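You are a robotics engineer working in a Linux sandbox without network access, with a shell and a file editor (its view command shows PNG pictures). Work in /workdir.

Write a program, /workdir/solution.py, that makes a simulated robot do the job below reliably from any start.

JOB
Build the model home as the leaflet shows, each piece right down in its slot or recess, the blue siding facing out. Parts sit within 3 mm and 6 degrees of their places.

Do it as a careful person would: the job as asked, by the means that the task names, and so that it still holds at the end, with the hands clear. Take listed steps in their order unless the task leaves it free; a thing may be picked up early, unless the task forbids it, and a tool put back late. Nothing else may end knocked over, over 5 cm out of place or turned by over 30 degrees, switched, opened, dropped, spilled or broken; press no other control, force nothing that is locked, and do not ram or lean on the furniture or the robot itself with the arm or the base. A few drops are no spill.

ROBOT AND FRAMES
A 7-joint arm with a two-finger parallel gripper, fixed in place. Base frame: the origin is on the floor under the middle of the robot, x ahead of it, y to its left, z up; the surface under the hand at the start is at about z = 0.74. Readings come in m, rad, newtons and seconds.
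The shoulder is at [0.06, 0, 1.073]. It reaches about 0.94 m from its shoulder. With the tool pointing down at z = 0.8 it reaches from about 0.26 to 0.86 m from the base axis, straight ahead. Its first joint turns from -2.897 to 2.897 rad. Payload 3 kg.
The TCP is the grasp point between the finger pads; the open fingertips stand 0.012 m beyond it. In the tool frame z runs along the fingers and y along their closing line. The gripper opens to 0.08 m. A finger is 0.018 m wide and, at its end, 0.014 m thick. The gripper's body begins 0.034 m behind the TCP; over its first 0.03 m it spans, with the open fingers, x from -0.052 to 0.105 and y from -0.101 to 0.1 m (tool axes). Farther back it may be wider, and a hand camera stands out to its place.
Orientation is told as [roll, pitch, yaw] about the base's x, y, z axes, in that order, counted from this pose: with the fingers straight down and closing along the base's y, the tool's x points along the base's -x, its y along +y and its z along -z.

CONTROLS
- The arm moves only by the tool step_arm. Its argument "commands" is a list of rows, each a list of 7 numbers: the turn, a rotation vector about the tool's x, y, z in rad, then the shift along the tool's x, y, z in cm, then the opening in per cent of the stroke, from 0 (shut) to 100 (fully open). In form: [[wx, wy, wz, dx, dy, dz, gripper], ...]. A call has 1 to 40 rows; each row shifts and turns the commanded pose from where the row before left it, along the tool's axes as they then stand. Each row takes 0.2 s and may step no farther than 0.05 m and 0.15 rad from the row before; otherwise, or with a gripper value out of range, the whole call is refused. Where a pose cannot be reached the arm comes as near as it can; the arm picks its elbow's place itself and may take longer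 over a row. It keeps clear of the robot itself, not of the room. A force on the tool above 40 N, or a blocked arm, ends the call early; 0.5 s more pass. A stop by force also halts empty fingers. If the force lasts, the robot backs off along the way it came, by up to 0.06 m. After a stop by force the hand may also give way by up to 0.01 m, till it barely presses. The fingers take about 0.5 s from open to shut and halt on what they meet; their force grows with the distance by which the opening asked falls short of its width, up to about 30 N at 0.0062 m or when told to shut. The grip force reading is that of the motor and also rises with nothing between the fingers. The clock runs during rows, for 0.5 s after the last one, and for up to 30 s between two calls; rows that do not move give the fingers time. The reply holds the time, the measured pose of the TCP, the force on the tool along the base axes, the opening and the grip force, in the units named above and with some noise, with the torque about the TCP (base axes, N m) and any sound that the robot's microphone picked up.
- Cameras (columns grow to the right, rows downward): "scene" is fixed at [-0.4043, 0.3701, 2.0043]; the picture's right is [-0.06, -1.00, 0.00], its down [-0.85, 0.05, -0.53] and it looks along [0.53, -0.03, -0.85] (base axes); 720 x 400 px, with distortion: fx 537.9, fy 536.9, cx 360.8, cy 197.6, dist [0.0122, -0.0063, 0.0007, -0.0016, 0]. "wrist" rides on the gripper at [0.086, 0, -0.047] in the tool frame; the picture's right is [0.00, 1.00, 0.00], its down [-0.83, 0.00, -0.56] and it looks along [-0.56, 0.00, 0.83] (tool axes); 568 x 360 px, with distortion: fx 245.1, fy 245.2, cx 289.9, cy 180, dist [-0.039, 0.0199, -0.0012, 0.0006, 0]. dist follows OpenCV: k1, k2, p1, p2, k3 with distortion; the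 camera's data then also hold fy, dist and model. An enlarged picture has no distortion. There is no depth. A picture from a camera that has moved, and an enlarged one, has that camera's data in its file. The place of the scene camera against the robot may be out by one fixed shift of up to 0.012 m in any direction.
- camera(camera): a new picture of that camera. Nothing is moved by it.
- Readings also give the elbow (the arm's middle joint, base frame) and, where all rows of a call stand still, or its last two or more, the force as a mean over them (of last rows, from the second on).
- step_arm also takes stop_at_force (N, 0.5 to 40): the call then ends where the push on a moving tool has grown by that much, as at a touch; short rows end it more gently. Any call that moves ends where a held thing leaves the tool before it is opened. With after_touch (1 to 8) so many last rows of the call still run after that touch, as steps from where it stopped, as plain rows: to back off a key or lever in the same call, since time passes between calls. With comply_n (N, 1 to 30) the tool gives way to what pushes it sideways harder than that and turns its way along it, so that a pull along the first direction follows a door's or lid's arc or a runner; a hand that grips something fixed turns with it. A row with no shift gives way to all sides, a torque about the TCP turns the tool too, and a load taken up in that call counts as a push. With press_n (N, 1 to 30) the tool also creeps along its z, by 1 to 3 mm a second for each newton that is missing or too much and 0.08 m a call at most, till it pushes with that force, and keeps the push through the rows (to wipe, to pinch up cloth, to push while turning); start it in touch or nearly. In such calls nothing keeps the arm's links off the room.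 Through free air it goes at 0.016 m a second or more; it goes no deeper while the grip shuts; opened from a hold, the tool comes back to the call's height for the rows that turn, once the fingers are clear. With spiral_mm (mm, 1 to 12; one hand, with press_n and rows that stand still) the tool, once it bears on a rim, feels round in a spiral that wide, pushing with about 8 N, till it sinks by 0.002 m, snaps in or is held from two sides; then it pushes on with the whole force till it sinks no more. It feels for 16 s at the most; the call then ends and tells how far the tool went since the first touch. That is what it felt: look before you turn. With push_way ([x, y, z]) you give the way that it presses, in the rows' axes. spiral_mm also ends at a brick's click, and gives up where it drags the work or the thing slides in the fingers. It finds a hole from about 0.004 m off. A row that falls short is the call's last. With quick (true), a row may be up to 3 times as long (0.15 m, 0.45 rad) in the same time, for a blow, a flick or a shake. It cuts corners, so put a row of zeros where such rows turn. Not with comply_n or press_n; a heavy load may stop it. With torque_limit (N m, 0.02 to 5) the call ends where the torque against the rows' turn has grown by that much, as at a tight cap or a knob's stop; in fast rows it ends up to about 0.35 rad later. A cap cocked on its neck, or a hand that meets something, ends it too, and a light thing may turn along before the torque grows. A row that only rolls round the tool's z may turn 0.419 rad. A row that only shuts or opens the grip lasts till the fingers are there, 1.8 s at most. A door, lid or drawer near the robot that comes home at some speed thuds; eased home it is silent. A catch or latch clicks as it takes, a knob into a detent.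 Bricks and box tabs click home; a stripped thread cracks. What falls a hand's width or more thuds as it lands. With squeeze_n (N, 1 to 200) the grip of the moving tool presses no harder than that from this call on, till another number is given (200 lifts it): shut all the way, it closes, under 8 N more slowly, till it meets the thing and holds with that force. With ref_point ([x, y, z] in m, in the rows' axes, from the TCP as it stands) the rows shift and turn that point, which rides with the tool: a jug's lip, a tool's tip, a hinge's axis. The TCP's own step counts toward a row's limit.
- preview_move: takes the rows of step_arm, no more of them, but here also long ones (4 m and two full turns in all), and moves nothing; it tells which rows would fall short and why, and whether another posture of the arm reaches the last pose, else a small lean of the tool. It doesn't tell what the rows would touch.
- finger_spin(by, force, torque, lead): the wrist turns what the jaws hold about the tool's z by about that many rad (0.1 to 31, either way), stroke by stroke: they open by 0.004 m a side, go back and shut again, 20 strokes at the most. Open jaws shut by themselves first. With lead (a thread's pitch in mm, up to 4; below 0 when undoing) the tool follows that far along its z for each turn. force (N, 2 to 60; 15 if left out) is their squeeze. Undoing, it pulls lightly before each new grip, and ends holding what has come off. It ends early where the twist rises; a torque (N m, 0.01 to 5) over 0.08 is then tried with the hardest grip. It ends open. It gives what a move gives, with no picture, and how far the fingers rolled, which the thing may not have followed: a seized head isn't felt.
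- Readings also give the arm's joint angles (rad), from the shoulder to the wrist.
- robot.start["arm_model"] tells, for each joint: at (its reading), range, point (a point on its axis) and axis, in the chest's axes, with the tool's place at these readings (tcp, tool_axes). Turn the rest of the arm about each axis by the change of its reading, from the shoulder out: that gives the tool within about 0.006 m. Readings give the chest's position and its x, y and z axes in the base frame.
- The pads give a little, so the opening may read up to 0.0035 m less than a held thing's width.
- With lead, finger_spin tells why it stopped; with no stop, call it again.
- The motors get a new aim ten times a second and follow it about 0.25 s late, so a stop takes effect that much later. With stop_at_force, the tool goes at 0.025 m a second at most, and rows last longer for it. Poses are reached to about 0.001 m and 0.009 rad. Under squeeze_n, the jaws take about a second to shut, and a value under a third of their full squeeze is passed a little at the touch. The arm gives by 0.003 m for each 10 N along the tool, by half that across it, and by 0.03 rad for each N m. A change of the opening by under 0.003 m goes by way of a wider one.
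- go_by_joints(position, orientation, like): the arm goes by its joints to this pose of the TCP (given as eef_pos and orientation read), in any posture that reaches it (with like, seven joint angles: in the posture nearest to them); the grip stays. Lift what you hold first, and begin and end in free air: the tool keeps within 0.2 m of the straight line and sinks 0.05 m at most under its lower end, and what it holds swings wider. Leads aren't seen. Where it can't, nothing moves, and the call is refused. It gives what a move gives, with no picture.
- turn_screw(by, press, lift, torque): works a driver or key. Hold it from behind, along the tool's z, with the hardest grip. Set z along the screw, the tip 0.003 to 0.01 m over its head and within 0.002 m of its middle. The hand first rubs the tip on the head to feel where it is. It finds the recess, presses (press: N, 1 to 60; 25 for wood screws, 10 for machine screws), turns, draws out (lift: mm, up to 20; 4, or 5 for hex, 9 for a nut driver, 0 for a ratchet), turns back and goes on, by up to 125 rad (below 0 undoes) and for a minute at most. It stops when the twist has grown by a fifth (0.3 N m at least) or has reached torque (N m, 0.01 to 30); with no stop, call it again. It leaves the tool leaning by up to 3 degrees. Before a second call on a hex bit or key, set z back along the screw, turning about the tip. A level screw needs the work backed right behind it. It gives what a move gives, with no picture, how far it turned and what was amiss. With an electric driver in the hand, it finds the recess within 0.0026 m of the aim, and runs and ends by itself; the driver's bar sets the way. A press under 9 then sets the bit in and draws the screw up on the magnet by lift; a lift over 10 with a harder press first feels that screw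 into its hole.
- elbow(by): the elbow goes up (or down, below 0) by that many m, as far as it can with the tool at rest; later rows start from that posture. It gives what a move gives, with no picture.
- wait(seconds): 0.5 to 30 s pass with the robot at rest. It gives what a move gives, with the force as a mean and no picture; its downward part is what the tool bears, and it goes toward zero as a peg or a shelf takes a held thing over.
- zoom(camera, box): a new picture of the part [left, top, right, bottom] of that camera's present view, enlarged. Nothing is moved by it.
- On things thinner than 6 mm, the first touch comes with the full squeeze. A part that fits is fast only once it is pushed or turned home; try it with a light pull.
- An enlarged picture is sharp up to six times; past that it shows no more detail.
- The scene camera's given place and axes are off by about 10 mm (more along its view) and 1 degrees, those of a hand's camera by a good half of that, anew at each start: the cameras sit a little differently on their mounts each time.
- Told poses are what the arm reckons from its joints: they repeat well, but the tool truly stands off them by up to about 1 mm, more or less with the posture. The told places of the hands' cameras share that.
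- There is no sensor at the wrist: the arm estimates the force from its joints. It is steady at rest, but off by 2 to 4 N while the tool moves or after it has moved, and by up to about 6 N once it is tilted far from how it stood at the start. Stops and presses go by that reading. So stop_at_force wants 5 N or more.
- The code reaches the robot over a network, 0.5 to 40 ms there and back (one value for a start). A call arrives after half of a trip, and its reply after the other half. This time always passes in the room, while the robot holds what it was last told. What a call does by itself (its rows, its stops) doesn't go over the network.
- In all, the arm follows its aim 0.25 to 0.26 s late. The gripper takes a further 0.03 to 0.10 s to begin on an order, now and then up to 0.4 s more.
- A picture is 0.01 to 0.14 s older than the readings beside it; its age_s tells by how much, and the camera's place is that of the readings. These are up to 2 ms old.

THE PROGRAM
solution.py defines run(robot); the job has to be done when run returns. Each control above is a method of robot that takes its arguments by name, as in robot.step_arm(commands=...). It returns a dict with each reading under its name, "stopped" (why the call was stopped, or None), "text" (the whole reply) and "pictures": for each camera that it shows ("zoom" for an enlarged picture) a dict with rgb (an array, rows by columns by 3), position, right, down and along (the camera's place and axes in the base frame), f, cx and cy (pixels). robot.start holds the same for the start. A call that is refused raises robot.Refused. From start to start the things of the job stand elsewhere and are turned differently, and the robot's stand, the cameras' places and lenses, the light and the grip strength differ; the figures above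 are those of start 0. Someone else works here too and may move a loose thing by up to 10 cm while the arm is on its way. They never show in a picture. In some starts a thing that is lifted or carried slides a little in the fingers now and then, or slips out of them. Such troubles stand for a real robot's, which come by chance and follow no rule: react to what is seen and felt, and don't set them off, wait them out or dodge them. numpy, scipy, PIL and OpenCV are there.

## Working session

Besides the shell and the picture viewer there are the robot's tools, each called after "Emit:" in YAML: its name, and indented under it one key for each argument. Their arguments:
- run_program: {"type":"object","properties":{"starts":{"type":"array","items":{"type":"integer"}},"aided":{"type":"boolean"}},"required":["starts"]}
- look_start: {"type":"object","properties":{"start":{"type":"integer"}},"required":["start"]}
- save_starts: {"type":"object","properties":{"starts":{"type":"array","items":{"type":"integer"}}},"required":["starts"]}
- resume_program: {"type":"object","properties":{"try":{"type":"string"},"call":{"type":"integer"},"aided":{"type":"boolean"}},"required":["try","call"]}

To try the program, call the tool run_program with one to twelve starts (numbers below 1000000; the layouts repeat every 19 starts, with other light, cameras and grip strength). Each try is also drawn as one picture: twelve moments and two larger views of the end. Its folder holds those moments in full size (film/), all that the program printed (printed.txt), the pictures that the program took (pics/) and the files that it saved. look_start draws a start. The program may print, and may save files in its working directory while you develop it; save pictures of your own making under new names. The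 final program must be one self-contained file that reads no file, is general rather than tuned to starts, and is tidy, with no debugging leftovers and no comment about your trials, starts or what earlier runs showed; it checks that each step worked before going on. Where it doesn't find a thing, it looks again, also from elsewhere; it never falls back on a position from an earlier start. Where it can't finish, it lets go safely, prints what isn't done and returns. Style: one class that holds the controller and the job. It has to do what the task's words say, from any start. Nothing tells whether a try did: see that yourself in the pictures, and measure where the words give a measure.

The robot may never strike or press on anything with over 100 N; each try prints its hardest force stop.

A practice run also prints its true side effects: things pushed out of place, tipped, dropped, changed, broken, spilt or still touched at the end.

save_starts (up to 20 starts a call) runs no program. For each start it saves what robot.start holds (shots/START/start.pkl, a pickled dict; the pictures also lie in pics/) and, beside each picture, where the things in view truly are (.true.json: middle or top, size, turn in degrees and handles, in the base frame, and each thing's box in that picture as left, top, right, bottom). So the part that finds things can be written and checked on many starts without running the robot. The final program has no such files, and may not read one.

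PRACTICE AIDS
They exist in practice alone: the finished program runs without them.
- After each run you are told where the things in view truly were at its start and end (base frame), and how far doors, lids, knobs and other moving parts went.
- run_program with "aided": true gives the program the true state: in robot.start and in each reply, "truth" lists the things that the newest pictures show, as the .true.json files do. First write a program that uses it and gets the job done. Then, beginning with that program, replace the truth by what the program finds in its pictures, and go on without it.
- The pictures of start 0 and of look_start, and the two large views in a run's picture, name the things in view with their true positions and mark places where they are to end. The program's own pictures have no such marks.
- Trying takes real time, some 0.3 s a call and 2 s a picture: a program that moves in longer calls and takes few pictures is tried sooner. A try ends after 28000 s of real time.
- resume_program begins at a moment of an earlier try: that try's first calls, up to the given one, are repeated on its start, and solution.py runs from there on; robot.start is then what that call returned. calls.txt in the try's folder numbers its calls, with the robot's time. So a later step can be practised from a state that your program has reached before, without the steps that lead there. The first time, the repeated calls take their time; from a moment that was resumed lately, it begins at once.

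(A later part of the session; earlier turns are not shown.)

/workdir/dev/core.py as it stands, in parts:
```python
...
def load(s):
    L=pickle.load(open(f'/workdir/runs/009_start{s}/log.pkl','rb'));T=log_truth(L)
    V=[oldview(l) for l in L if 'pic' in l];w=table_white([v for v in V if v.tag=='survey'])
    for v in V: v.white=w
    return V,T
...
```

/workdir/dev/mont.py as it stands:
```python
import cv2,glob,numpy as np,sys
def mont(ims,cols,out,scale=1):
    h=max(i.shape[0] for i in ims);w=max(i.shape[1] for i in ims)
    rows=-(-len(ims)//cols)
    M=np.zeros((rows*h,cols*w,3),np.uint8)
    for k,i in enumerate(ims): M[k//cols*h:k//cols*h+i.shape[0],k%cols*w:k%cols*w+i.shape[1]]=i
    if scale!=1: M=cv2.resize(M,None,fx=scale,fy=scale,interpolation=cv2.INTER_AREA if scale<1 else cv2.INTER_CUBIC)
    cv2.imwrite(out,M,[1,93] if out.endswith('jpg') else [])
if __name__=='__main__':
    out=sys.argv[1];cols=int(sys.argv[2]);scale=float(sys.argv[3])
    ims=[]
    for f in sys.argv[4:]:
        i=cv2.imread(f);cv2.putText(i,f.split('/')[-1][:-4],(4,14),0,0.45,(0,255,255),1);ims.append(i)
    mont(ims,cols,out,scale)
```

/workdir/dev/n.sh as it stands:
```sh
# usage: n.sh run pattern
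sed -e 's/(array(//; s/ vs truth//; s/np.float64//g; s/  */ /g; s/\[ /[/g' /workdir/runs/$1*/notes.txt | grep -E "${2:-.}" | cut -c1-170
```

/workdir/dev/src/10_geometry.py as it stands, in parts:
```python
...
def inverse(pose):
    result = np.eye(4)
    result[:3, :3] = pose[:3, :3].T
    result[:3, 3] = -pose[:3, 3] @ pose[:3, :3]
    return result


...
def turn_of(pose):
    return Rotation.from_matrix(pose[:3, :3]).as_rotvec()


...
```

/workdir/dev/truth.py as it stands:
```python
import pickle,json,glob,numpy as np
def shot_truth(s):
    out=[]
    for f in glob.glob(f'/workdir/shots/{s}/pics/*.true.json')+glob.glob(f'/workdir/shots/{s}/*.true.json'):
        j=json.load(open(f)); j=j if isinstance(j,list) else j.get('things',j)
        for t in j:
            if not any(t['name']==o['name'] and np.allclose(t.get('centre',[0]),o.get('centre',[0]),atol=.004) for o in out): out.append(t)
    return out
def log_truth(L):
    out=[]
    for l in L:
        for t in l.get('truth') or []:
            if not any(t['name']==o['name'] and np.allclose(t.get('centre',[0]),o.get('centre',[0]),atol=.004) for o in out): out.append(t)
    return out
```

```bash
cd /workdir; sed -n 300,600p dev/src/50_builder.py; cat dev/core.py
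```

```text
                matches = self.search_table(body, [view], piece, middle, 130)
                self.note('around', piece, matches[0][1] if matches else piece.pose, [view], [round(float(m[0]), 2) for m in matches[:4]])
                piece.guesses = [pose for score, pose in matches[:2] if score > 0.42] + piece.guesses
        for offset in (None, 0.26):
            if offset:
                self.guess(piece, self.survey(offset))
                piece.guesses.insert(0, piece.pose)
            for piece.pose in piece.guesses[:4]:
                if piece.pose is not None and self.examine(piece):
                    return
        piece.pose, piece.guesses = None, []
        raise Setback('it was not found')

    def sight_plot(self, view):
        """Corrects the plot's pose from a view of it."""
        screens = self.obstacles()[1:] + ([(self.held.body, view.tool @ self.grip)] if self.held else [])
        pose = climb(PLOT, self.plot, [view], screens, 1.5, 0.75)[1]
        pose = fit(PLOT, pose, [view], screens, (3, 3, 1, 0.002, 0.002, 0.01), reaches=(1.5, 1.2, 0.9, 0.9))
        share = support(PLOT, pose, [view], screens)
        self.note('plot', None, pose, [view], round(share, 2))
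        if share > 0.55:
            self.plot = pose
        return share > 0.55

    def sight_held(self):
        """Corrects how the held piece sits between the fingers."""
        body = self.held.body
        corners = apply(self.grip, body.hull)
        view = self.look(apply(self.tool, corners[corners[:, 0] < 85]), 6)
        screens = self.obstacles()
        pose = fit(body, view.tool @ self.grip, [view], screens, (1.5, 0.7, 1.5, 0.006, 0.03, 0.008), view.tool,
                   reaches=(1.5, 1.2, 0.9, 0.7, 0.7))
        share = support(body, pose, [view], screens)
        self.note('held', self.held, pose, [view], round(share, 2))
        self.grip = inverse(view.tool) @ pose

    # ------------------------------------------------------------ picking and placing

    def shaft(self, tool):
        """Postures at a tool pose and well above it; none if the arm can't move between the two."""
        high = posture(self.arm, at(z=70) @ tool)
        low = None if high is None else settle(self.arm, at(z=-4) @ tool, high)
        return [] if low is None or abs(low - high).max() > 1 else [low, high]

    def ease(self, tool, opening, obstacles):
        """How freely the open hand stands at a pose, about in mm; 18 is ample."""
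        palm = apply(tool, PALM.hull)
        around = min(clearance(palm, obstacles, 20), (palm[:, 2].min() - TABLE) / 1.5)
        if not charted(self.table_room, palm[palm[:, 2] < TABLE + 25]).all():
            around = min(around, 9)
        tips = clearance(apply(tool, fingers(round(min(opening, 80))).hull[::2]), obstacles[1:], 6)
        return min(around, 3 * tips, 18)

    def plan_carry(self, piece, start, end, obstacles, ways=None):
        """The best hold on a piece that leaves the hand free and within reach at a start, an end, or both."""
        count, plans = LIKE_TURNS.get(piece.name, 1), []
        likes = [np.eye(4)] if start is None else [at(yaw=2 * np.pi * turn / count) for turn in range(count)]
        for hold in ways or holds(piece.name):
            there = 18 if end is None else self.ease(end @ hold.pose, hold.width + 7, obstacles)
            for like in likes if there > 2.5 else ():
                tools = [pose @ turn @ hold.pose for pose, turn in ((start, like), (end, np.eye(4))) if pose is not None]
                here = 18 if start is None else self.ease(tools[0], hold.width + 10, obstacles)
                if here > 2.5:
                    failures = sum(abs(tools[0] - other)[:3].max(0) @ (1, 1, 1, 0.02) < 0.7 for other in piece.refused)
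                    merit = min(here, there) + 0.2 * (here + there) - hold.cost - 12 * failures
                    plans.append(Record(merit=merit, hold=hold, like=like, tools=tools, rest=None))
        best = Record(merit=-np.inf, hold=None)
        for plan in sorted(plans, key=lambda plan: -plan.merit):
            if plan.merit < best.merit:
                break
            ends = [joints for tool in plan.tools for joints in self.shaft(tool)]
            if len(ends) == 2 * len(plan.tools):
                plan.merit -= 0.5 * abs(ends[0][6] - ends[-2][6]) + 10 * max(0, 0.9 - min(joints[3] for joints in ends))
                free = min(clearance(link_points(self.arm, joints), obstacles, 80) for joints in ends) > LINK_RADIUS + 5
                if free and plan.merit > best.merit:
                    best = plan
        return best

    def rests(self, piece, obstacles):
        """A few open spots on the table where a piece can be set down."""
        spots = self.free_spots(PLOT, (400, 100), 700, piece)
        spots = spots[charted(self.table_room, spots) > piece.body.radius + 8]
        radius = np.linalg.norm((spots - SHOULDER)[:, :2], axis=1)
        room = np.array([clearance(spot[None] + 10 * UP, obstacles, 130) for spot in spots])
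        chosen = []
        for i in np.argsort(0.25 * abs(radius - 540) - room):
            if len(chosen) < 5 and room[i] > piece.body.radius + 8 and all(np.linalg.norm(spots[i] - c) > 60 for c in chosen):
                chosen.append(spots[i])
        return chosen

    def plan_rest(self, piece):
        """How to move a piece to a rest from which it can well be carried to its place when its turn comes."""
        home, now, then = self.plot @ piece.home, self.obstacles(piece), self.obstacles(piece, ahead=True)
        first, last = self.plan_carry(piece, piece.pose, None, now), self.plan_carry(piece, None, home, then)
        best, bar = Record(merit=-np.inf, hold=None), -np.inf
        for spot in self.rests(piece, now + then) if first.hold and last.hold else ():
            for rest in (at(*spot, turn * np.pi / 6) for turn in range(12)):
                onward = self.plan_carry(piece, rest, home, then, [last.hold])
                plan = self.plan_carry(piece, piece.pose, rest, now, [first.hold]) if onward.hold else onward
                if plan.merit + onward.merit > bar:
                    best, bar = plan, plan.merit + onward.merit
                    best.rest, best.merit = rest, min(plan.merit, onward.merit)
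        return best

    def plan(self, piece):
        """How to carry a piece to its place: straight there, or by way of a rest if that gives much more room."""
        plan = self.plan_carry(piece, piece.pose, self.plot @ piece.home, self.obstacles(piece))
        if plan.merit < ROOMY and piece.name not in WALLS:
            detour = self.plan_rest(piece)
            plan = detour if detour.merit > plan.merit + 5 else plan
        return plan

    def hemmed_in(self, piece):
        """Whether a piece will be much harder to take hold of at its turn than it is now."""
        then = self.plan_carry(piece, piece.pose, None, self.obstacles(piece, ahead=True)).merit
        return then < ROOMY and self.plan_carry(piece, piece.pose, None, self.obstacles(piece)).merit > then + 5

    def pick(self, piece, plan):
        """Takes a piece up, and checks that it is between the fingers."""
        body, hold = piece.body, plan.hold
        if hold is None:
            raise Setback('there is no way to take hold of it')
        piece.pose = piece.pose @ plan.like
        rise = apply(piece.pose, body.corners)[:, 2].max() - apply(piece.pose @ hold.pose, fingers(0).corners)[:, 2].min()
        self.travel(at(z=rise + 25) @ piece.pose @ hold.pose)
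        self.set_fingers(hold.width + 10)
        view, screens = self.look(apply(piece.pose, body.corners)), self.obstacles(piece)
        pose = fit(body, piece.pose, [view], screens, (1, 1, 0.3, 0.003, 0.003, 0.02), reaches=(1.8, 1.5, 1.2, 0.9, 0.9))
        share = support(body, pose, [view], screens, 0.9)
        self.note('pick', piece, pose, [view], '%.2f merit %.1f tilt %.2f final %s' % (share, plan.merit, np.arccos(-hold.pose[2, 2]), plan.rest is None))
        if share < 0.5:
            raise Setback('it has moved')
        piece.pose = pose
        grasp = pose @ hold.pose
        if not (self.reach(at(z=rise + 8) @ grasp) and self.glide(grasp, 4, stop_at_force=8)):
            piece.refused.append(grasp)
            self.glide(at(z=rise + 25) @ self.aim)
            raise Setback('the hand met something')
        self.set_fingers(0)
        self.note('grasp', piece, pose, [], round(self.width, 1))
        if not -3.5 < self.width - hold.width < 1.5:
            self.set_fingers(hold.width + 10)
            self.glide(at(z=rise + 25) @ self.aim)
            raise Setback('the fingers missed it')
        self.held, self.grip, self.held_width = piece, inverse(self.tool) @ pose, self.width
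        self.grip[1, 3] = inverse(hold.pose)[1, 3]
        self.glide(at(z=18) @ self.aim, 4)
        self.check_grip()

    def check_grip(self):
        if self.width < self.held_width - 2.5:
            raise Setback('it slipped out of the fingers')

    def over(self, place, rise, shift=(0, 0)):
        """The tool pose that has the held piece so high above a place, shifted along and across the pads."""
        tool = at(z=rise) @ place @ inverse(self.grip)
        across = tool[:3, 1]
        return at(*(shift[0] * np.cross(across, UP) + shift[1] * across)) @ tool

    def take_aim(self):
        """Looks at the held piece and at the plot below it. True if the plot was seen."""
        self.check_grip()
        self.sight_held()
        return self.sight_plot(self.look(apply(self.plot, PLOT.corners[:16]), 0))

    def height_over(self, place):
        return self.tool[2, 3] - self.over(place, 0)[2, 3]

    def insert(self, place, depth):
        """Pushes the held piece down into a place, feeling about for it if it lands on the rim."""
        for shift in ((0, 0), (1.8, 0), (-1.8, 0), (0, 1.2), (0, -1.2), (3.6, 0), (-3.6, 0), (5.4, 0), (-5.4, 0)):
            self.glide(at(z=max(0, depth + 2.5 - self.height_over(place))) @ self.aim, 3)
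            self.reach(self.over(place, depth + 2.5, shift), 3)
            self.note('entry', self.held, self.tool @ self.grip, [], shift)
            for _ in range(3):
                before = self.height_over(place)
                self.glide(self.over(place, -4, shift), 1.5, stop_at_force=12)
                self.note('down', self.held, self.tool @ self.grip, [], (self.force, bool(self.stopped)))
                self.check_grip()
                if self.height_over(place) < 2.2:
                    return
                if self.height_over(place) > before - 0.6:
                    break
        raise Setback('it does not go into its place')

    def place(self):
        """Sets the held piece right down in its place and lets go."""
        piece = self.held
        depth = DEPTHS[piece.name]
        beside = [apply(other.home, other.body.corners) for other in self.pieces if other.placed]
        rise = max(max([FLOOR] + [corners[:, 2].max() for corners in beside]) - piece.home[2, 3], depth) + 24
        approach = at(*piece.aside) @ piece.home
        self.travel(self.over(self.plot @ approach, rise))
        if not self.take_aim():
            raise Setback('the plot is not where it was')
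        self.reach(self.over(self.plot @ approach, rise))
        if not self.glide(self.over(self.plot @ approach, depth + 9), 5, stop_at_force=8):
            raise Setback('it met something above its place')
        self.take_aim()
        self.insert(self.plot @ piece.home, depth)
        self.let_go()
        self.inspect(piece)

    def inspect(self, piece):
        """Checks from above that a piece sits in its place."""
        body, home = piece.body, self.plot @ piece.home
        view, screens = self.look(apply(home, body.corners), 25), self.obstacles(piece)
        piece.pose = fit(body, home, [view], screens, (2, 2, 2, 0.05, 0.05, 0.05))
        share = support(body, piece.pose, [view], screens, 0.9)
        miss = abs(apply(piece.pose, body.middle) - apply(home, body.middle)).max()
        self.note('inspect', piece, piece.pose, [view], '%.2f miss %.1f turn %.3f' % (share, miss, np.linalg.norm(turn_of(piece.pose @ inverse(home)))))
        piece.placed = True

    def set_down(self, place):
        """Stands the held piece on the table or back in the rack, and lets go."""
        depth = 12 if self.held.name in WALLS else 3
        self.travel(self.over(place, depth + 30))
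        self.check_grip()
        self.sight_held()
        try:
            self.insert(place, depth)
        finally:
            self.let_go()

    def let_go(self):
        piece, self.held = self.held, None
        piece.pose = self.tool @ self.grip
        rise = apply(piece.pose, piece.body.corners)[:, 2].max() - apply(self.tool, fingers(0).corners)[:, 2].min()
        self.glide(at(z=min(self.tool[2, 3] - self.aim[2, 3], 4)) @ self.aim)
        self.set_fingers(self.held_width + 8)
        self.glide(at(z=rise + 25) @ self.aim, 8)

    def recover(self, piece):
        """After a setback: notes where a lost piece fell, or puts a held one back."""
        if self.held:
            self.glide(at(z=30) @ self.aim, 6)
        if self.held and self.width < self.held_width - 2.5:
            self.held, piece.pose = None, at(*self.tool[:2, 3], TABLE)
        elif self.held:
            self.set_down(piece.pose)

    # ------------------------------------------------------------ the job

    def get_bearings(self):
        """Finds the table, the plot, the leaflet and the pieces."""
        for offset in (0.0, 0.26):
            views = self.survey(offset)
            self.white = np.float32(np.median(table_tones(views), 0))
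            self.table_top, self.table_room = chart_table([self.place_camera(view) for view in views])
            if self.find_plot(views):
                self.table_top, self.table_room = chart_table([self.place_camera(view) for view in views])
                return self.find_pieces(views)
        raise Setback('the plot was not found')

    def install(self, piece, early=False):
        """Brings one piece to its place, or early on to a rest, starting over after each setback."""
        for _ in range(4):
            try:
                self.recover(piece)
                self.locate(piece)
                plan = self.plan_rest(piece) if early else self.plan(piece)
                self.pick(piece, plan)
                if plan.rest is None:
                    return self.place()
                self.set_down(plan.rest)
                if early:
                    return
            except Setback as setback:
                print(f'{piece.name}: {setback}')
                if 'not found' in str(setback):
                    break
        self.recover(piece)

    def build(self):
        self.get_bearings()
        for piece in self.pieces:
            if piece.name == 'partition' and not self.pieces[piece.step - 1].name == 'partition':
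                for later in self.pieces[piece.step:]:
                    if later.name not in WALLS and later.pose is not None and self.hemmed_in(later):
                        self.install(later, early=True)
            self.install(piece)
        self.glide(at(z=100) @ self.aim)
        print('not in place:', [piece.name for piece in self.pieces if not piece.placed])


def run(robot):
    Builder(robot).build()
import glob,os,pickle,sys
for f in sorted(glob.glob('/workdir/dev/src/[0-8]*.py')): exec(compile(open(f).read(),f,'exec'))
sys.path.insert(0,'/workdir/dev')
from mont import mont
from truth import log_truth
np.set_printoptions(suppress=True,linewidth=200,precision=2)
def eefpose(r):
    P=np.eye(4);P[:3,:3]=Rotation.from_euler('xyz',r['orientation']).as_matrix()@np.diag([-1.,1,-1]);P[:3,3]=1000*np.array(r['eef_pos']);return P
def oldview(l,white=np.zeros(3,np.float32)):
    c=l['pic'];P=np.eye(4);P[:3,:3]=Rotation.from_matrix(np.array([c['right'],c['down'],c['along']]).T).as_matrix();P[:3,3]=1000*c['position']
    tool=eefpose(l['r'])
    return Record(rgb=c['rgb'],image=np.log(np.float32(c['rgb'])+25),focal=c['f'],centre=np.array([c['cx'],c['cy']]),told=P,camera=P,tool=tool,screens=[(fingers(round(1000*l['r']['width']),3),tool)],maps={},white=white,tag=l['tag'])
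def overlay(v,items,screens=[],k=1):
    im=cv2.resize(v.rgb[:,:,::-1],None,fx=k,fy=k,interpolation=cv2.INTER_CUBIC)
    for b,p in items:
        e=visible_edges(b,p,v,screens)
        for q,w in zip(e.pixels,e.weights): cv2.circle(im,tuple(int(x) for x in ((q+.5)*k-.5)*16),14,(255,0,255) if w==1 else (0,255,255),-1,cv2.LINE_AA,4)
    return im
def tpose(t,z=TABLE): return at(1000*t['centre'][0],1000*t['centre'][1],z,np.radians(t['yaw']))
def table_white(views):
    t=np.concatenate([log_colours(v.rgb[::6,::6]).reshape(-1,3) for v in views])
    t=t[(t[:,2]>4.7)&(abs(t[:,0]+.08)<.17)&(abs(t[:,1]-.06)<.14)]
    return np.float32(np.median(t,0))
def load(s):
    L=pickle.load(open(f'/workdir/runs/009_start{s}/log.pkl','rb'));T=log_truth(L)
    V=[oldview(l) for l in L if 'pic' in l];w=table_white([v for v in V if v.tag=='survey'])
    for v in V: v.white=w
    return V,T
STARTS=[19,20,22,24,25,27,28,32,33,34,35,37]
def loadrun(d):
    d=glob.glob(f'/workdir/runs/{d}*')[0];L=pickle.load(open(d+'/log.pkl','rb'));V=[]
    for v in L['views']:
        v=Record(**v);v.rgb=np.ascontiguousarray(cv2.imdecode(v.png,1)[...,::-1]);v.maps={};v.image=np.log(np.float32(v.rgb)+25)
        v.screens=[(fingers(round(v.width),3),v.tool),(PALM_ALONE,v.tool)];V.append(v)
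    return L,V
def screens_of(e,V,own=False):
    s=[(PLOT,e['plot'])]*(e['kind']!='plot')+[(RACK,e['rack'])]+[(SHAPES[n],p) for n,p,me in e['things'] if p is not None and not me]
    if e['held'] and e['kind']=='plot': s.append((SHAPES[e['held']],V[e['views'][0]].tool@e['grip']))
    return s
def shownotes(d,pick,out='/workdir/dev/a.jpg',cols=4,k=.8):
    L,V=loadrun(d);ims=[]
    for e in L['log']:
        if e['views'] and pick(e):
            for i in e['views']:
                im=overlay(V[i],[(SHAPES.get(e['name'],PLOT),e['pose'])],screens_of(e,V));cv2.putText(im,f"#{V[i].n} {e['kind']} {e['name']}",(4,16),0,.55,(0,255,255),2);ims.append(im)
    if out: mont(ims,cols,out,k)
    return ims
```

```bash
cd /workdir; sh dev/n.sh 011_start60 'roof|sofa|bed' | head -90
```

```text
#42 t72 examine sofa 0.87/0.98 0.67/0.76 [-0.4 -0.3 -0.3] yaw 0.4 tilt 0
#47 t83 pick sofa 0.14 merit 23.8 tilt 0.00 final True [-60.4 60.4 -0.3] yaw -1.4 tilt 0
#47 >>> sofa: it has moved
#52 t92 examine sofa 0.00/0.10 0.00/0.10 [-61.2 51.7 -0.4] yaw 1.5 tilt 0
#54 t95 around sofa [0.82, 0.81, 0.77, 0.65] [-0.1 -0. -0.1] yaw -0.3 tilt 0
#59 t101 examine sofa 0.87/0.98 0.68/0.80 [0.3 0.2 -0.6] yaw -0.4 tilt 0
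#63 t108 pick sofa 0.98 merit 24.5 tilt 0.00 final True [0.4 0.5 -0.7] yaw -0.5 tilt 0
#66 t113 grasp sofa 19.2
#72 t119 held sofa 0.83 [-0.5 0.4 -0.2] yaw 0.5 tilt 0 slid [-0.2 -0.2 -0.3] [1.1 -9.2 5.3]
#76 t123 held sofa 0.81 [-0.5 0.9 -0.4] yaw -0.1 tilt 0 slid [0.1 -0. 0. ] [1.2 1.9 1.3]
#79 t125 entry sofa (0, 0) off [0.2 0. 6.6] [4.5 -3.9 0.9]
#80 t127 down sofa [0.1, -0.3, 7.9]), False) off [-0.3 0.2 -0.4] [-1.5 1.1 0.8]
#84 t131 inspect sofa 0.98 miss 0.9 turn 0.015 [0.1 0.2 -1. ] yaw -0.2 tilt 0 off [-0.3 0.3 -0.9]
#118 t176 examine bed 0.93/0.98 0.51/0.51 [0.2 -0.5 -0.4] yaw 0.6 tilt 0
#121 t181 pick bed 0.98 merit 23.1 tilt 0.00 final True [0. 0.2 -0.4] yaw 0.6 tilt 0
#124 t185 grasp bed 30.9
#129 t192 held bed 0.71 [0.6 0.2 0.2] yaw 0.1 tilt 1 slid [-0.4 -0.2 0.7] [-0.1 -7. 3.9]
#133 t196 held bed 0.76 [0.7 0.6 0.2] yaw -0.1 tilt 1 slid [-0.2 -0. 0.2] [-0.6 -6.3 1.2]
#136 t198 entry bed (0, 0) off [-0.4 -0.5 5.9] [5.3 0.9 0.4]
#137 t200 down bed [1.6, 1.1, 1.5]), True) off [-0.3 0.6 2. ] [2.3 -2.1 -1.6]
#141 t204 inspect bed 0.97 miss 1.4 turn 0.072 [0.1 -0.4 -0.6] yaw 0.2 tilt 5 off [-0.2 -1.7 1.5]
#384 t658 examine roof 0.90/0.85 [-0.6 -0.3 -0.5] yaw 179.5 tilt 0
#387 t662 pick roof 0.91 merit 24.6 tilt 0.00 final True [-0.3 -0.3 -0.3] yaw -0.4 tilt 0
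#390 t667 grasp roof 11.4
#396 t675 held roof 0.36 [0. 0.5 4.6] yaw 0.2 tilt 1 slid [-0. 0. 0.1] [-0.1 3.2 -3.7]
#400 t679 held roof 0.41 [0.3 0.3 4.6] yaw 0.7 tilt 1 slid [-0.1 0. -0. ] [-0.8 1.7 -2.6]
#403 t682 entry roof (0, 0) off [-0.1 -0.3 9.1] [2.6 -1.5 6.2]
#404 t684 down roof [1.8, 2.2, 2.2]), True) off [-0. 0.8 4.9] [1.5 -5.4 1.2]
#405 t686 down roof [2.8, 1.8, 0.8]), True) off [-0.3 0.7 5. ] [0.6 3.6 1.2]
#407 t689 entry roof (1.8, 0) off [-1.7 -0.7 8.1] [0.6 3.6 1.2]
#408 t691 down roof [2.4, 0.5, 1.4]), True) off [-1.5 0.4 5. ] [2.6 1.6 0.2]
#409 t693 down roof [2.4, 0.4, 0.7]), True) off [-1.8 -0.4 5.1] [2.6 1.6 0.2]
#411 t695 entry roof (-1.8, 0) off [1.8 0.4 8. ] [-2.5 -4.4 1.2]
#412 t698 down roof [1.2, 1.2, 1.8]), True) off [1.6 0.2 5. ] [2.5 -1.5 1.2]
#413 t699 down roof [0.8, 0.5, 1.7]), True) off [1.6 0.4 5. ] [0.5 -1.4 1.2]
#415 t702 entry roof (0, 1.2) off [0.8 -2.1 8.4] [-8.4 2.6 1.3]
#416 t704 down roof [1.9, 1. , 1.5]), True) off [0.6 -1.4 5.2] [-1.5 0.6 -5.8]
#417 t706 down roof [0.8, 0.9, 2.2]), True) off [0.5 -1.3 5.2] [-2.4 1.6 -2.8]
#419 t708 entry roof (0, -1.2) off [-0.1 0.1 8.4] [-4.4 1.5 6.2]
#420 t711 down roof [1.3, 1.1, 0.5]), True) off [0. 1.5 5.2] [-2.4 1.5 6.2]
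#421 t713 down roof [1.9, 0.6, 0.4]), True) off [-0.1 1.4 5.2] [0.6 1.6 2.2]
#424 t717 entry roof (3.6, 0) off [-3.5 0.1 8. ] [0.6 1.6 -7.8]
#425 t719 down roof [2.5, 1.3, 1.3]), True) off [-3.7 0.4 5.3] [0.6 1.6 -7.8]
#426 t721 down roof [1.7, 0.9, 0.7]), True) off [-3.5 0.4 5.3] [5.6 0.5 -2.8]
#428 t724 entry roof (-3.6, 0) off [3.3 -0.9 8.1] [-2.4 3.6 -2.8]
#429 t726 down roof [2. , 0.8, 2.7]), True) off [3. 0.1 5.5] [-1.4 -0.4 4.2]
#430 t727 down roof [1.9, 0.5, 2.4]), True) off [3.3 0.2 5.4] [-1.4 -0.4 4.2]
#433 t731 entry roof (5.4, 0) off [-5.7 0.3 9. ] [-3.4 1.6 4.2]
#434 t734 down roof [1.3, 0.7, 2.8]), True) off [-5.2 0.5 5.4] [-1.4 1.6 4.2]
#435 t735 down roof [0.4, 0.2, 2.8]), True) off [-5.3 0.1 5.4] [2.6 1.5 2.2]
#437 t738 entry roof (-5.4, 0) off [4.6 -0.3 8.4] [-3.5 -1.4 -5.8]
#438 t740 down roof [1.2, 0.2, 2.2]), True) off [4.5 0.5 5.3] [2.5 -1.4 -4.8]
#439 t742 down roof [1.1, -0.1, 2.4]), True) off [4.9 0.5 5.2] [2.5 -1.4 -2.8]
#439 >>> roof: it does not go into its place
#444 t749 held roof 0.34 [-0.1 0.2 8.5] yaw 0.7 tilt 0 slid [0.1 0.1 0.3] [1. 0.2 -1.1]
#448 t756 entry roof (0, 0) off [247.4 79.3 -69.2] [11. 5.2 -791.8]
#449 t758 down roof [0.4, 0.9, 2.5]), True) off [247.3 79.6 -73. ] [13.8 4. -794.8]
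#450 t760 down roof [1.1, 0.2, 2.1]), True) off [247.5 80. -73. ] [11.9 4.8 -794.8]
#452 t762 entry roof (1.8, 0) off [246.8 80.2 -71.7] [15.7 3.2 -793.8]
#453 t764 down roof [1.9, 1.2, 1. ]), True) off [247. 81. -73.] [15.7 3.2 -793.8]
#454 t766 down roof [1.2, -0.5, 0.9]), True) off [246.6 80.2 -73.3] [10.2 3.3 -793.8]
#457 t770 entry roof (-1.8, 0) off [248.6 76.5 -71.5] [3.7 3.8 -786.7]
#458 t772 down roof [2.5, 2. , 0.9]), True) off [249. 77.3 -73. ] [3.7 3.8 -786.7]
#459 t774 down roof [2.1, 1.8, 1.3]), True) off [249.2 78.1 -73. ] [7.5 2.2 -786.7]
#461 t776 entry roof (0, 1.2) off [247.3 77.8 -71.9] [7.5 2.2 -786.7]
#462 t779 down roof [2.2, -0.5, 0.6]), True) off [247.2 78.4 -72.9] [7.5 2.2 -786.7]
#463 t781 down roof [2.3, 0.2, -0.5]), True) off [246.9 78.1 -73.1] [7.5 2.2 -795.7]
#466 t784 entry roof (0, -1.2) off [247.9 79.7 -71.2] [7.5 2.2 -786.7]
#467 t786 down roof [1.8, 1.1, 1.8]), True) off [248.1 80.4 -73.2] [7.5 2.2 -786.7]
#468 t789 down roof [2.7, 1.2, 2. ]), True) off [248.1 80.1 -73.2] [7.5 2.2 -786.7]
#470 t791 entry roof (3.6, 0) off [244.7 81.4 -71.7] [7.5 2.2 -786.7]
#471 t793 down roof [2.4, 0.4, 1.1]), True) off [245.4 82.2 -73.1] [7.5 2.2 -786.7]
#472 t795 down roof [0.6, 0.3, 3. ]), True) off [244.9 81.8 -73. ] [7.5 2.2 -795.7]
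#474 t798 entry roof (-3.6, 0) off [249.7 76.2 -72.2] [7.5 2.2 -795.7]
#475 t800 down roof [1.1, 1.2, 0.9]), True) off [250.7 77.2 -73.1] [7.1 1.3 -795.7]
#476 t802 down roof [2. , 1.3, 1.8]), True) off [250.9 77.5 -73.1] [7.1 1.3 -795.7]
#478 t805 entry roof (5.4, 0) off [243.2 82.8 -72.2] [7.5 2.2 -795.7]
#479 t807 down roof [2.5, 0.5, 2.2]), True) off [243.8 83.5 -72.9] [7.5 2.2 -795.7]
#480 t809 down roof [2. , 0.6, 3.1]), True) off [244. 84.2 -73.1] [7.5 2.2 -795.7]
#482 t812 entry roof (-5.4, 0) off [251.2 75.4 -71.5] [7.5 2.2 -795.7]
#483 t814 down roof [1.3, 2.3, 1.4]), True) off [251.6 75.9 -73.1] [7.5 2.2 -795.7]
#484 t816 down roof [1.6, 0.8, 3. ]), True) off [251.5 75.4 -73. ] [10.5 -1.3 -786.8]
#487 >>> roof: it does not go into its place
#491 t826 examine roof 0.77/0.46 [-0.7 -1.4 3.6] yaw 0.2 tilt 0
#493 t830 around roof [0.85, 0.81, 0.63, 0.63] [0.1 0.2 -0.5] yaw -179.6 tilt 0
#497 t836 examine roof 0.90/0.95 [-0.8 -0.2 -0.3] yaw -179.6 tilt 0
#500 t839 pick roof 0.96 merit 24.6 tilt 0.00 final True [-0.2 -0.8 -0.4] yaw 0.4 tilt 0
#503 t844 grasp roof 11.4
#509 t852 held roof 0.96 [0.6 0. -0.2] yaw -0.2 tilt 0 slid [-0.1 -0.3 -0. ] [-1.3 0.1 -0.2]
#514 t856 held roof 0.95 [0.5 -0.8 0.2] yaw -0.2 tilt 0 slid [0.1 -0. -0. ] [-0.6 -0.1 0.4]
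```

```bash
cd /workdir; sed -n 125,142p runs/011_start60/calls.txt | cut -c1-200; ls runs/011_start60 | head; grep -n "try" runs/011_start60/printed.txt | head -3
```

```text
125 186.8 s step_arm
126 187.8 s step_arm
127 190.1 s go_by_joints
128 192.3 s go_by_joints
129 192.3 s zoom
130 192.3 s zoom
131 193.4 s step_arm
132 195.9 s step_arm
133 195.9 s zoom
134 196.0 s zoom
135 197.1 s step_arm
136 198.4 s step_arm
137 200.4 s step_arm
138 201.4 s step_arm
139 202.5 s step_arm
140 204.4 s step_arm
141 204.4 s zoom
142 206.0 s go_by_joints
calls.txt
film
film.png
log.pkl
notes.txt
pics
printed.txt
solution.py
```

```bash
cd /workdir; cat dev/src/10_geometry.py > /tmp/head.py; cat /tmp/head.py > solution.py; cat >> solution.py <<'EOF'
import pickle
np.set_printoptions(suppress=True, precision=2, linewidth=200)
def run(robot):
    log=[]
    def pose(r):
        P=np.eye(4);P[:3,:3]=Rotation.from_euler('xyz',r['orientation']).as_matrix()*(-1,1,-1);P[:3,3]=1000*np.array(r['eef_pos']);return P
    r=robot.wait(seconds=0.5); print(list(robot.start.keys()), r['text'])
    P0=pose(r); cmd=np.zeros(6)
    def mv(tag,d,n=1,**k):
        d=np.array(d,float); cmd[:]+=d
        row=[*(d[3:]/n),*(d[:3]/n/10),0]
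        r=robot.step_arm(commands=[list(map(float,row))]*n+[[0]*7],**k)
        D=inverse(P0)@pose(r)
        log.append((tag,cmd.copy(),np.r_[D[:3,3],turn_of(D)],r['force'],r['torque'],r['joint angles'],r['stopped'],r['time']))
        return r
    mv('up',(0,0,-10,0,0,0),3)
    for ax in (0,1,2):
        for s,n in ((1,6),(-1,12),(1,6)):
            for i in range(n):
                d=np.zeros(6);d[ax]=0.3*s;mv('ax%d'%ax,d)
    for ax in (4,5):
        for s,n in ((1,5),(-1,10),(1,5)):
            for i in range(n):
                d=np.zeros(6);d[ax]=0.002*s;mv('ax%d'%ax,d)
    for rep in range(2):
        for i in range(6): mv('down',(0,0,2,0,0,0),2)
        for i in range(2): mv('upp',(0,0,-6,0,0,0),2)
    for i in range(4): mv('still',(0,0,0,0,0,0))
    pickle.dump(log,open('exp.pkl','wb'))
EOF
python3 -m py_compile solution.py
```

```text
(no output)
```

Emit:
resume_program:
  try: "011_start60"
  call: 134
  aided: true

```text
start 60: the program ran to its end; ended at 322 s after 134 calls; force stops 0; side effects: mh bed is still touched; picture: runs/012_start60/film.png
truly, at the start (base frame, m): model plot middle [0.451, 0.337, 0.754], turned -44.0 degrees; model door wall middle [0.3, 0.512, 0.78], turned 38.0 degrees; model window wall middle [0.274, 0.545, 0.78], turned 38.0 degrees; model end wall middle [0.163, 0.566, 0.78], turned 38.0 degrees; model end wall middle [0.282, 0.658, 0.78], turned 38.0 degrees; model partition middle [0.189, 0.533, 0.78], turned 38.0 degrees; model partition middle [0.308, 0.624, 0.78], turned 38.0 degrees; model kitchen counter middle [0.706, 0.009, 0.756], turned 143.0 degrees; model sofa middle [0.597, -0.031, 0.752], turned -90.0 degrees; model bathtub middle [0.26, 0.29, 0.749], turned -98.0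 degrees; model bed middle [0.674, -0.165, 0.753], turned 39.0 degrees; model porch middle [0.589, 0.416, 0.758], turned -15.0 degrees; model steps middle [0.451, 0.127, 0.748], turned -107.0 degrees; model tree middle [0.772, -0.019, 0.769], turned -122.0 degrees; model tree middle [0.511, 0.008, 0.769], turned -20.0 degrees; model roof middle [0.755, 0.187, 0.763], turned -89.0 degrees
truly, at the end (base frame, m): model plot middle [0.451, 0.337, 0.754], turned -44.0 degrees; model door wall middle [0.3, 0.512, 0.78], turned 38.0 degrees; model window wall middle [0.274, 0.545, 0.78], turned 38.0 degrees; model end wall middle [0.163, 0.566, 0.78], turned 38.0 degrees; model end wall middle [0.282, 0.658, 0.78], turned 38.0 degrees; model partition middle [0.189, 0.533, 0.78], turned 38.0 degrees; model partition middle [0.308, 0.624, 0.78], turned 38.0 degrees; model kitchen counter middle [0.432, 0.446, 0.78], turned -44.0 degrees; model sofa middle [0.478, 0.396, 0.776], turned -44.0 degrees; model bathtub middle [0.26, 0.29, 0.749], turned -98.0 degrees; model bed middle [0.562, 0.298, 0.799], turned -44.0 degrees; model porch middle [0.589, 0.416, 0.758], turned -15.0 degrees; model tree middle [0.772, -0.019, 0.769], turned -122.0 degrees; model roof middle [0.755, 0.187, 0.763], turned -89.0 degrees; model leaflet middle [0.654, 0.608, 0.873], turned -53.0 degrees; wall holder middle [0.261, 0.562, 0.748], turned -52.0 degrees
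['stopped', 'text', 'time', 'eef_pos', 'orientation', 'force', 'torque', 'width', 'finger_force', 'joint angles', 'elbow', 'chest position', 'chest axes', '0.98 times; it has an f, cx and cy of its own', 'truth', 'pictures', 'arm_model'] time: 197.0
eef_pos: [0.5623, 0.2995, 0.7961]
orientation: [0.004, 0.007, 0.806]
force: [1.5, 0.3, 1.8]
mean force: [1.43, 0.38, 1.8]
torque: [0.04, 0.05, -0.08]
width: 0.0309
finger_force: 43.0
joint angles: [0.543, 0.559, -0.005, 2.068, 0.007, 0.522, -0.274]
elbow: [0.263, 0.122, 1.297]
chest position: [0.0001, -0.0001, 1.0729]
chest axes: [[1.0, 0.0, 0.0], [0.0, 1.0, 0.0], [0.0, 0.0, 1.0]]
```

```bash
cd /workdir; python3 -c "
import pickle,numpy as np
L=pickle.load(open('runs/012_start60/exp.pkl','rb'))
for t,c,m,f,q,j,s,tm in L:
    e=m-c
    print(t,'%5.1f %5.1f %5.1f|%2.0f %2.0f'%(*c[:3],c[4]*1e3,c[5]*1e3),'e %5.2f %5.2f %5.2f|%3.0f %3.0f %3.0f'%(*e[:3],*(e[3:]*1e3)),'f %.1f %.1f %.1f'%tuple(f))
" | awk 'NR<=25 || (NR>25 && NR<=113 && NR%2==0) || NR>113'
```

```text
up   0.0   0.0 -10.0| 0  0 e  0.78 -0.23  0.20|  0   0   0 f 1.8 -0.2 -0.7
ax0   0.3   0.0 -10.0| 0  0 e  0.48 -0.23  0.20|  0   0   0 f 1.7 -0.2 -0.7
ax0   0.6   0.0 -10.0| 0  0 e  0.18 -0.23  0.20|  0   0   0 f 1.7 0.1 -0.6
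ax0   0.9   0.0 -10.0| 0  0 e  0.44  0.21  0.11|  0   0   0 f 1.5 0.0 0.0
ax0   1.2   0.0 -10.0| 0  0 e  0.21  0.14  0.21|  0   0   0 f 1.5 0.2 0.1
ax0   1.5   0.0 -10.0| 0  0 e  0.35 -0.70  0.31| -0  -0   2 f 1.3 0.5 0.7
ax0   1.8   0.0 -10.0| 0  0 e  0.89 -0.26  0.32|  1   0  -0 f 2.3 1.1 -0.1
ax0   1.5   0.0 -10.0| 0  0 e  1.26 -0.33  0.42|  1   0  -0 f 2.4 1.0 0.1
ax0   1.2   0.0 -10.0| 0  0 e  0.65 -0.84  0.51|  1   0  -0 f 1.2 0.8 0.4
ax0   0.9   0.0 -10.0| 0  0 e  0.88 -0.78  0.41|  1   0  -0 f 1.0 0.8 0.5
ax0   0.6   0.0 -10.0| 0  0 e  1.18 -0.78  0.51|  1   0  -0 f 1.1 0.7 0.3
ax0   0.3   0.0 -10.0| 0  0 e  0.33 -0.09  0.70|  1   0  -0 f 1.3 -0.2 0.3
ax0  -0.0   0.0 -10.0| 0  0 e  0.57 -0.16  0.60|  1   0  -0 f 1.5 -0.2 0.2
ax0  -0.3   0.0 -10.0| 0  0 e  0.87 -0.16  0.60|  1   0  -0 f 1.4 -0.1 -0.1
ax0  -0.6   0.0 -10.0| 0  0 e  1.17 -0.16  0.60|  1   0  -0 f 1.7 -0.3 -0.1
ax0  -0.9   0.0 -10.0| 0  0 e  0.62 -0.32  0.60|  1   0  -0 f 0.9 -0.2 0.2
ax0  -1.2   0.0 -10.0| 0  0 e  0.85 -0.39  0.50|  1   0  -0 f 1.2 -0.2 0.4
ax0  -1.5   0.0 -10.0| 0  0 e  1.15 -0.40  0.60|  1   0  -0 f 1.3 0.0 0.4
ax0  -1.8   0.0 -10.0| 0  0 e  0.74 -0.27 -0.01|  1   0  -0 f 1.4 0.6 0.7
ax0  -1.5   0.0 -10.0| 0  0 e  0.44 -0.27 -0.01|  1   0  -0 f 1.4 0.7 0.6
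ax0  -1.2   0.0 -10.0| 0  0 e  0.14 -0.27 -0.01|  1   0  -0 f 1.5 0.6 0.4
ax0  -0.9   0.0 -10.0| 0  0 e  0.62 -0.04 -0.10|  1   0  -0 f 2.8 0.4 0.3
ax0  -0.6   0.0 -10.0| 0  0 e  0.46 -0.04 -0.00|  1   0  -0 f 2.7 0.4 0.1
ax0  -0.3   0.0 -10.0| 0  0 e  0.16 -0.04 -0.00|  1   0  -0 f 2.6 0.6 0.2
ax0  -0.0   0.0 -10.0| 0  0 e  0.56 -0.02  0.20|  1   0  -0 f 2.4 0.2 0.3
ax1  -0.0   0.3 -10.0| 0  0 e  0.63 -0.25  0.20|  1   0  -0 f 2.3 0.2 0.3
ax1  -0.0   0.9 -10.0| 0  0 e  0.26  0.06  0.31|  1   0  -0 f 2.9 -0.2 0.9
ax1  -0.0   1.5 -10.0| 0  0 e  0.33 -0.61  0.41|  1   0  -0 f 2.9 0.2 0.8
ax1  -0.0   1.5 -10.0| 0  0 e  0.33 -0.61  0.41|  1   0  -0 f 2.8 0.5 0.5
ax1  -0.0   0.9 -10.0| 0  0 e  0.33 -0.01  0.41|  1   0  -0 f 2.8 0.4 0.8
ax1  -0.0   0.3 -10.0| 0  0 e  0.56 -0.32  0.30|  1   0  -0 f 2.2 1.0 1.4
ax1  -0.0  -0.3 -10.0| 0  0 e  0.56  0.28  0.30|  1   0  -0 f 2.3 1.1 1.3
ax1  -0.0  -0.9 -10.0| 0  0 e  1.22 -0.03  0.50|  1   0  -0 f 2.2 1.2 0.3
ax1  -0.0  -1.5 -10.0| 0  0 e  0.39 -0.58  0.59|  1   0  -0 f 0.9 1.1 0.0
ax1  -0.0  -1.5 -10.0| 0  0 e  0.39 -0.58  0.59|  1   0  -0 f 0.7 0.9 0.1
ax1  -0.0  -0.9 -10.0| 0  0 e  0.24 -0.33 -0.40|  1   0  -0 f 0.8 -0.5 0.0
ax1  -0.0  -0.3 -10.0| 0  0 e  0.80 -0.78 -0.10|  1   0  -0 f 1.3 0.2 0.2
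ax2  -0.0  -0.0  -9.7| 0  0 e  0.57 -0.02 -0.40|  1   0  -0 f 1.4 0.0 0.4
ax2  -0.0  -0.0  -9.1| 0  0 e  0.49 -0.24  0.30|  1   0  -0 f 0.8 -0.3 1.2
ax2  -0.0  -0.0  -8.5| 0  0 e  0.49 -0.24 -0.30|  1   0  -0 f 1.1 -0.1 1.3
ax2  -0.0  -0.0  -8.5| 0  0 e  0.41 -0.17  0.40|  1   0  -0 f 1.5 -0.3 1.4
ax2  -0.0  -0.0  -9.1| 0  0 e  0.63 -0.09  0.10|  1   0  -0 f 1.3 0.2 0.8
ax2  -0.0  -0.0  -9.7| 0  0 e  0.35  0.05 -0.10|  1   0  -0 f 0.7 0.1 0.1
ax2  -0.0  -0.0 -10.3| 0  0 e  0.35  0.04  0.60|  1   0  -0 f 0.7 0.0 0.1
ax2  -0.0  -0.0 -10.9| 0  0 e  0.65 -0.09 -0.10|  1   0  -0 f 0.7 0.1 0.2
ax2  -0.0  -0.0 -11.5| 0  0 e  0.58  0.13 -0.20|  1   0  -0 f 0.9 -0.2 0.4
ax2  -0.0  -0.0 -11.5| 0  0 e  0.64  0.20 -0.10|  1   0  -0 f 0.9 -0.1 0.4
ax2  -0.0  -0.0 -10.9| 0  0 e  0.57  0.12  0.40|  1   0  -0 f 1.0 -0.1 0.7
ax2  -0.0  -0.0 -10.3| 0  0 e  0.57  0.12 -0.30|  1   0  -0 f 0.9 0.0 0.7
ax4  -0.0  -0.0 -10.0| 2  0 e  0.28 -0.03  0.60|  1  -2  -0 f 1.4 0.1 0.6
ax4  -0.0  -0.0 -10.0| 6  0 e  0.28 -0.03  0.70| -3   3   0 f 1.6 0.2 0.6
ax4  -0.0  -0.0 -10.0|10  0 e  0.21  0.04  0.60| -3  -1   0 f 1.9 0.0 0.4
ax4  -0.0  -0.0 -10.0| 6  0 e  0.21  0.04  0.60| -3   3   0 f 1.6 0.2 0.2
ax4  -0.0  -0.0 -10.0| 2  0 e  0.28  0.11  0.60|  1  -2  -1 f 2.0 0.9 -0.1
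ax4  -0.0  -0.0 -10.0|-2  0 e  0.35  0.04  0.70|  1   2  -1 f 1.9 1.1 0.2
ax4  -0.0  -0.0 -10.0|-6  0 e  0.35  0.04  0.70|  1   6  -1 f 1.8 1.4 0.1
ax4  -0.0  -0.0 -10.0|-10  0 e  0.42  0.12  0.70|  4   1  -0 f 1.2 0.8 0.5
ax4  -0.0  -0.0 -10.0|-6  0 e  0.42  0.12  0.70|  4  -3  -0 f 1.7 0.7 0.3
ax4  -0.0  -0.0 -10.0|-2  0 e  0.64 -0.23  0.30|  1   2  -1 f 2.0 0.5 0.7
ax5  -0.0  -0.0 -10.0| 0  2 e  0.64 -0.23  0.30|  1   0  -3 f 2.2 0.5 0.8
ax5  -0.0  -0.0 -10.0| 0  6 e  0.64 -0.23  0.30|  1  -0   2 f 1.9 1.2 0.6
ax5  -0.0  -0.0 -10.0| 0 10 e  0.64 -0.23  0.40|  1  -0  -2 f 1.9 1.4 0.3
ax5  -0.0  -0.0 -10.0| 0  6 e  0.64 -0.23  0.30|  1  -0   2 f 2.1 1.1 0.3
ax5  -0.0  -0.0 -10.0| 0  2 e  0.64 -0.23  0.40|  0   0  -2 f 1.5 1.3 0.2
ax5  -0.0  -0.0 -10.0| 0 -2 e  0.64 -0.23  0.40|  0   0   2 f 1.8 0.9 0.1
ax5  -0.0  -0.0 -10.0| 0 -6 e  0.64 -0.23  0.40|  0   0   6 f 1.9 1.2 -0.2
ax5  -0.0  -0.0 -10.0| 0 -10 e  0.64 -0.23  0.50|  1   0   1 f 1.7 1.2 0.2
ax5  -0.0  -0.0 -10.0| 0 -6 e  0.64 -0.23  0.50|  1   0  -3 f 1.7 1.4 0.3
ax5  -0.0  -0.0 -10.0| 0 -2 e  0.57 -0.16  0.50|  1   0   2 f 1.5 1.3 0.4
down  -0.0  -0.0  -8.0| 0  0 e  0.63 -0.10 -0.30|  1   0  -0 f 1.7 1.3 1.2
down  -0.0  -0.0  -6.0| 0  0 e  0.54 -0.04  0.30|  1   0  -0 f 2.5 1.2 1.5
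down  -0.0  -0.0  -4.0| 0  0 e  0.52  0.09  0.60|  1   0  -0 f 1.9 0.3 2.5
down  -0.0  -0.0  -2.0| 0  0 e  0.44 -0.12 -0.20|  1   0  -0 f 1.7 0.5 1.7
down  -0.0  -0.0   0.0| 0  0 e  0.57 -0.13  0.10|  1   0  -0 f 1.4 -0.1 2.2
down  -0.0  -0.0   2.0| 0  0 e  0.77 -0.06 -0.19|  1   0  -0 f 1.1 -0.1 2.1
upp  -0.0  -0.0  -4.0| 0  0 e  0.17  0.02  0.40|  1   0  -0 f 1.4 -0.2 -0.9
upp  -0.0  -0.0 -10.0| 0  0 e  0.28 -0.03  0.50|  1   0  -0 f 2.3 0.2 -2.4
down  -0.0  -0.0  -8.0| 0  0 e  0.34  0.04 -0.50|  1   0  -0 f 2.0 -0.2 -0.9
down  -0.0  -0.0  -6.0| 0  0 e  0.47 -0.11 -0.30|  1   0  -0 f 2.0 -0.8 0.2
down  -0.0  -0.0  -4.0| 0  0 e  0.55 -1.18 -0.00|  1   0  -0 f 0.5 0.6 0.3
down  -0.0  -0.0  -2.0| 0  0 e  0.67 -1.04  0.50|  1   0  -0 f 1.8 -0.2 0.7
down  -0.0  -0.0   0.0| 0  0 e  0.58 -0.84 -0.20|  1   0  -0 f 2.0 -0.1 1.0
down  -0.0  -0.0   2.0| 0  0 e  0.92 -0.91  0.50|  1   0  -0 f 1.9 0.4 1.0
upp  -0.0  -0.0  -4.0| 0  0 e  0.75 -0.96  0.50|  1   0  -0 f 1.8 0.0 -0.3
upp  -0.0  -0.0 -10.0| 0  0 e  0.87 -0.72 -0.20|  1   0  -0 f 1.0 0.6 -1.1
still  -0.0  -0.0 -10.0| 0  0 e  0.80 -0.79 -0.10|  1   0  -0 f 1.1 0.4 -1.2
still  -0.0  -0.0 -10.0| 0  0 e  0.80 -0.79 -0.10|  1   0  -0 f 1.1 0.4 -1.2
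still  -0.0  -0.0 -10.0| 0  0 e  0.80 -0.79 -0.10|  1   0  -0 f 1.4 0.3 -1.3
still  -0.0  -0.0 -10.0| 0  0 e  0.80 -0.79 -0.10|  1   0  -0 f 1.3 0.4 -1.2
```

```bash
cd /workdir; python3 -c "
import pickle,numpy as np
from scipy.spatial.transform import Rotation as R
L=pickle.load(open('runs/012_start60/exp.pkl','rb'))
R0=R.from_euler('xyz',[0.004,0.007,0.806]).as_matrix()*(-1,1,-1);p0=np.array([562.3,299.5,796.1])
for t,c,m,f,q,j,s,tm in L:
    a=p0+R0@c[:3];b=p0+R0@m[:3]
    e=R.from_matrix(R0@R.from_rotvec(m[3:]).as_matrix()*(-1,1,-1)).as_euler('xyz');ec=R.from_matrix(R0@R.from_rotvec(c[3:]).as_matrix()*(-1,1,-1)).as_euler('xyz')
    print(t,'%.2f %.2f %.2f'%tuple(a),'-> %.1f %.1f %.1f'%tuple(b), '' if t[2] not in '45' else '%.1f %.1f %.1f -> %.0f %.0f %.0f'%(*ec*1e3,*e*1e3))
" | awk 'NR<=49 || (NR>49 && NR<=113 && NR%3==0) || NR>113'
```

```text
Traceback (most recent call last):
  File "<string>", line 9, in <module>
    print(t,'%.2f %.2f %.2f'%tuple(a),'-> %.1f %.1f %.1f'%tuple(b), '' if t[2] not in '45' else '%.1f %.1f %.1f -> %.0f %.0f %.0f'%(*ec*1e3,*e*1e3))
                                                                          ~^^^
IndexError: string index out of range
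```

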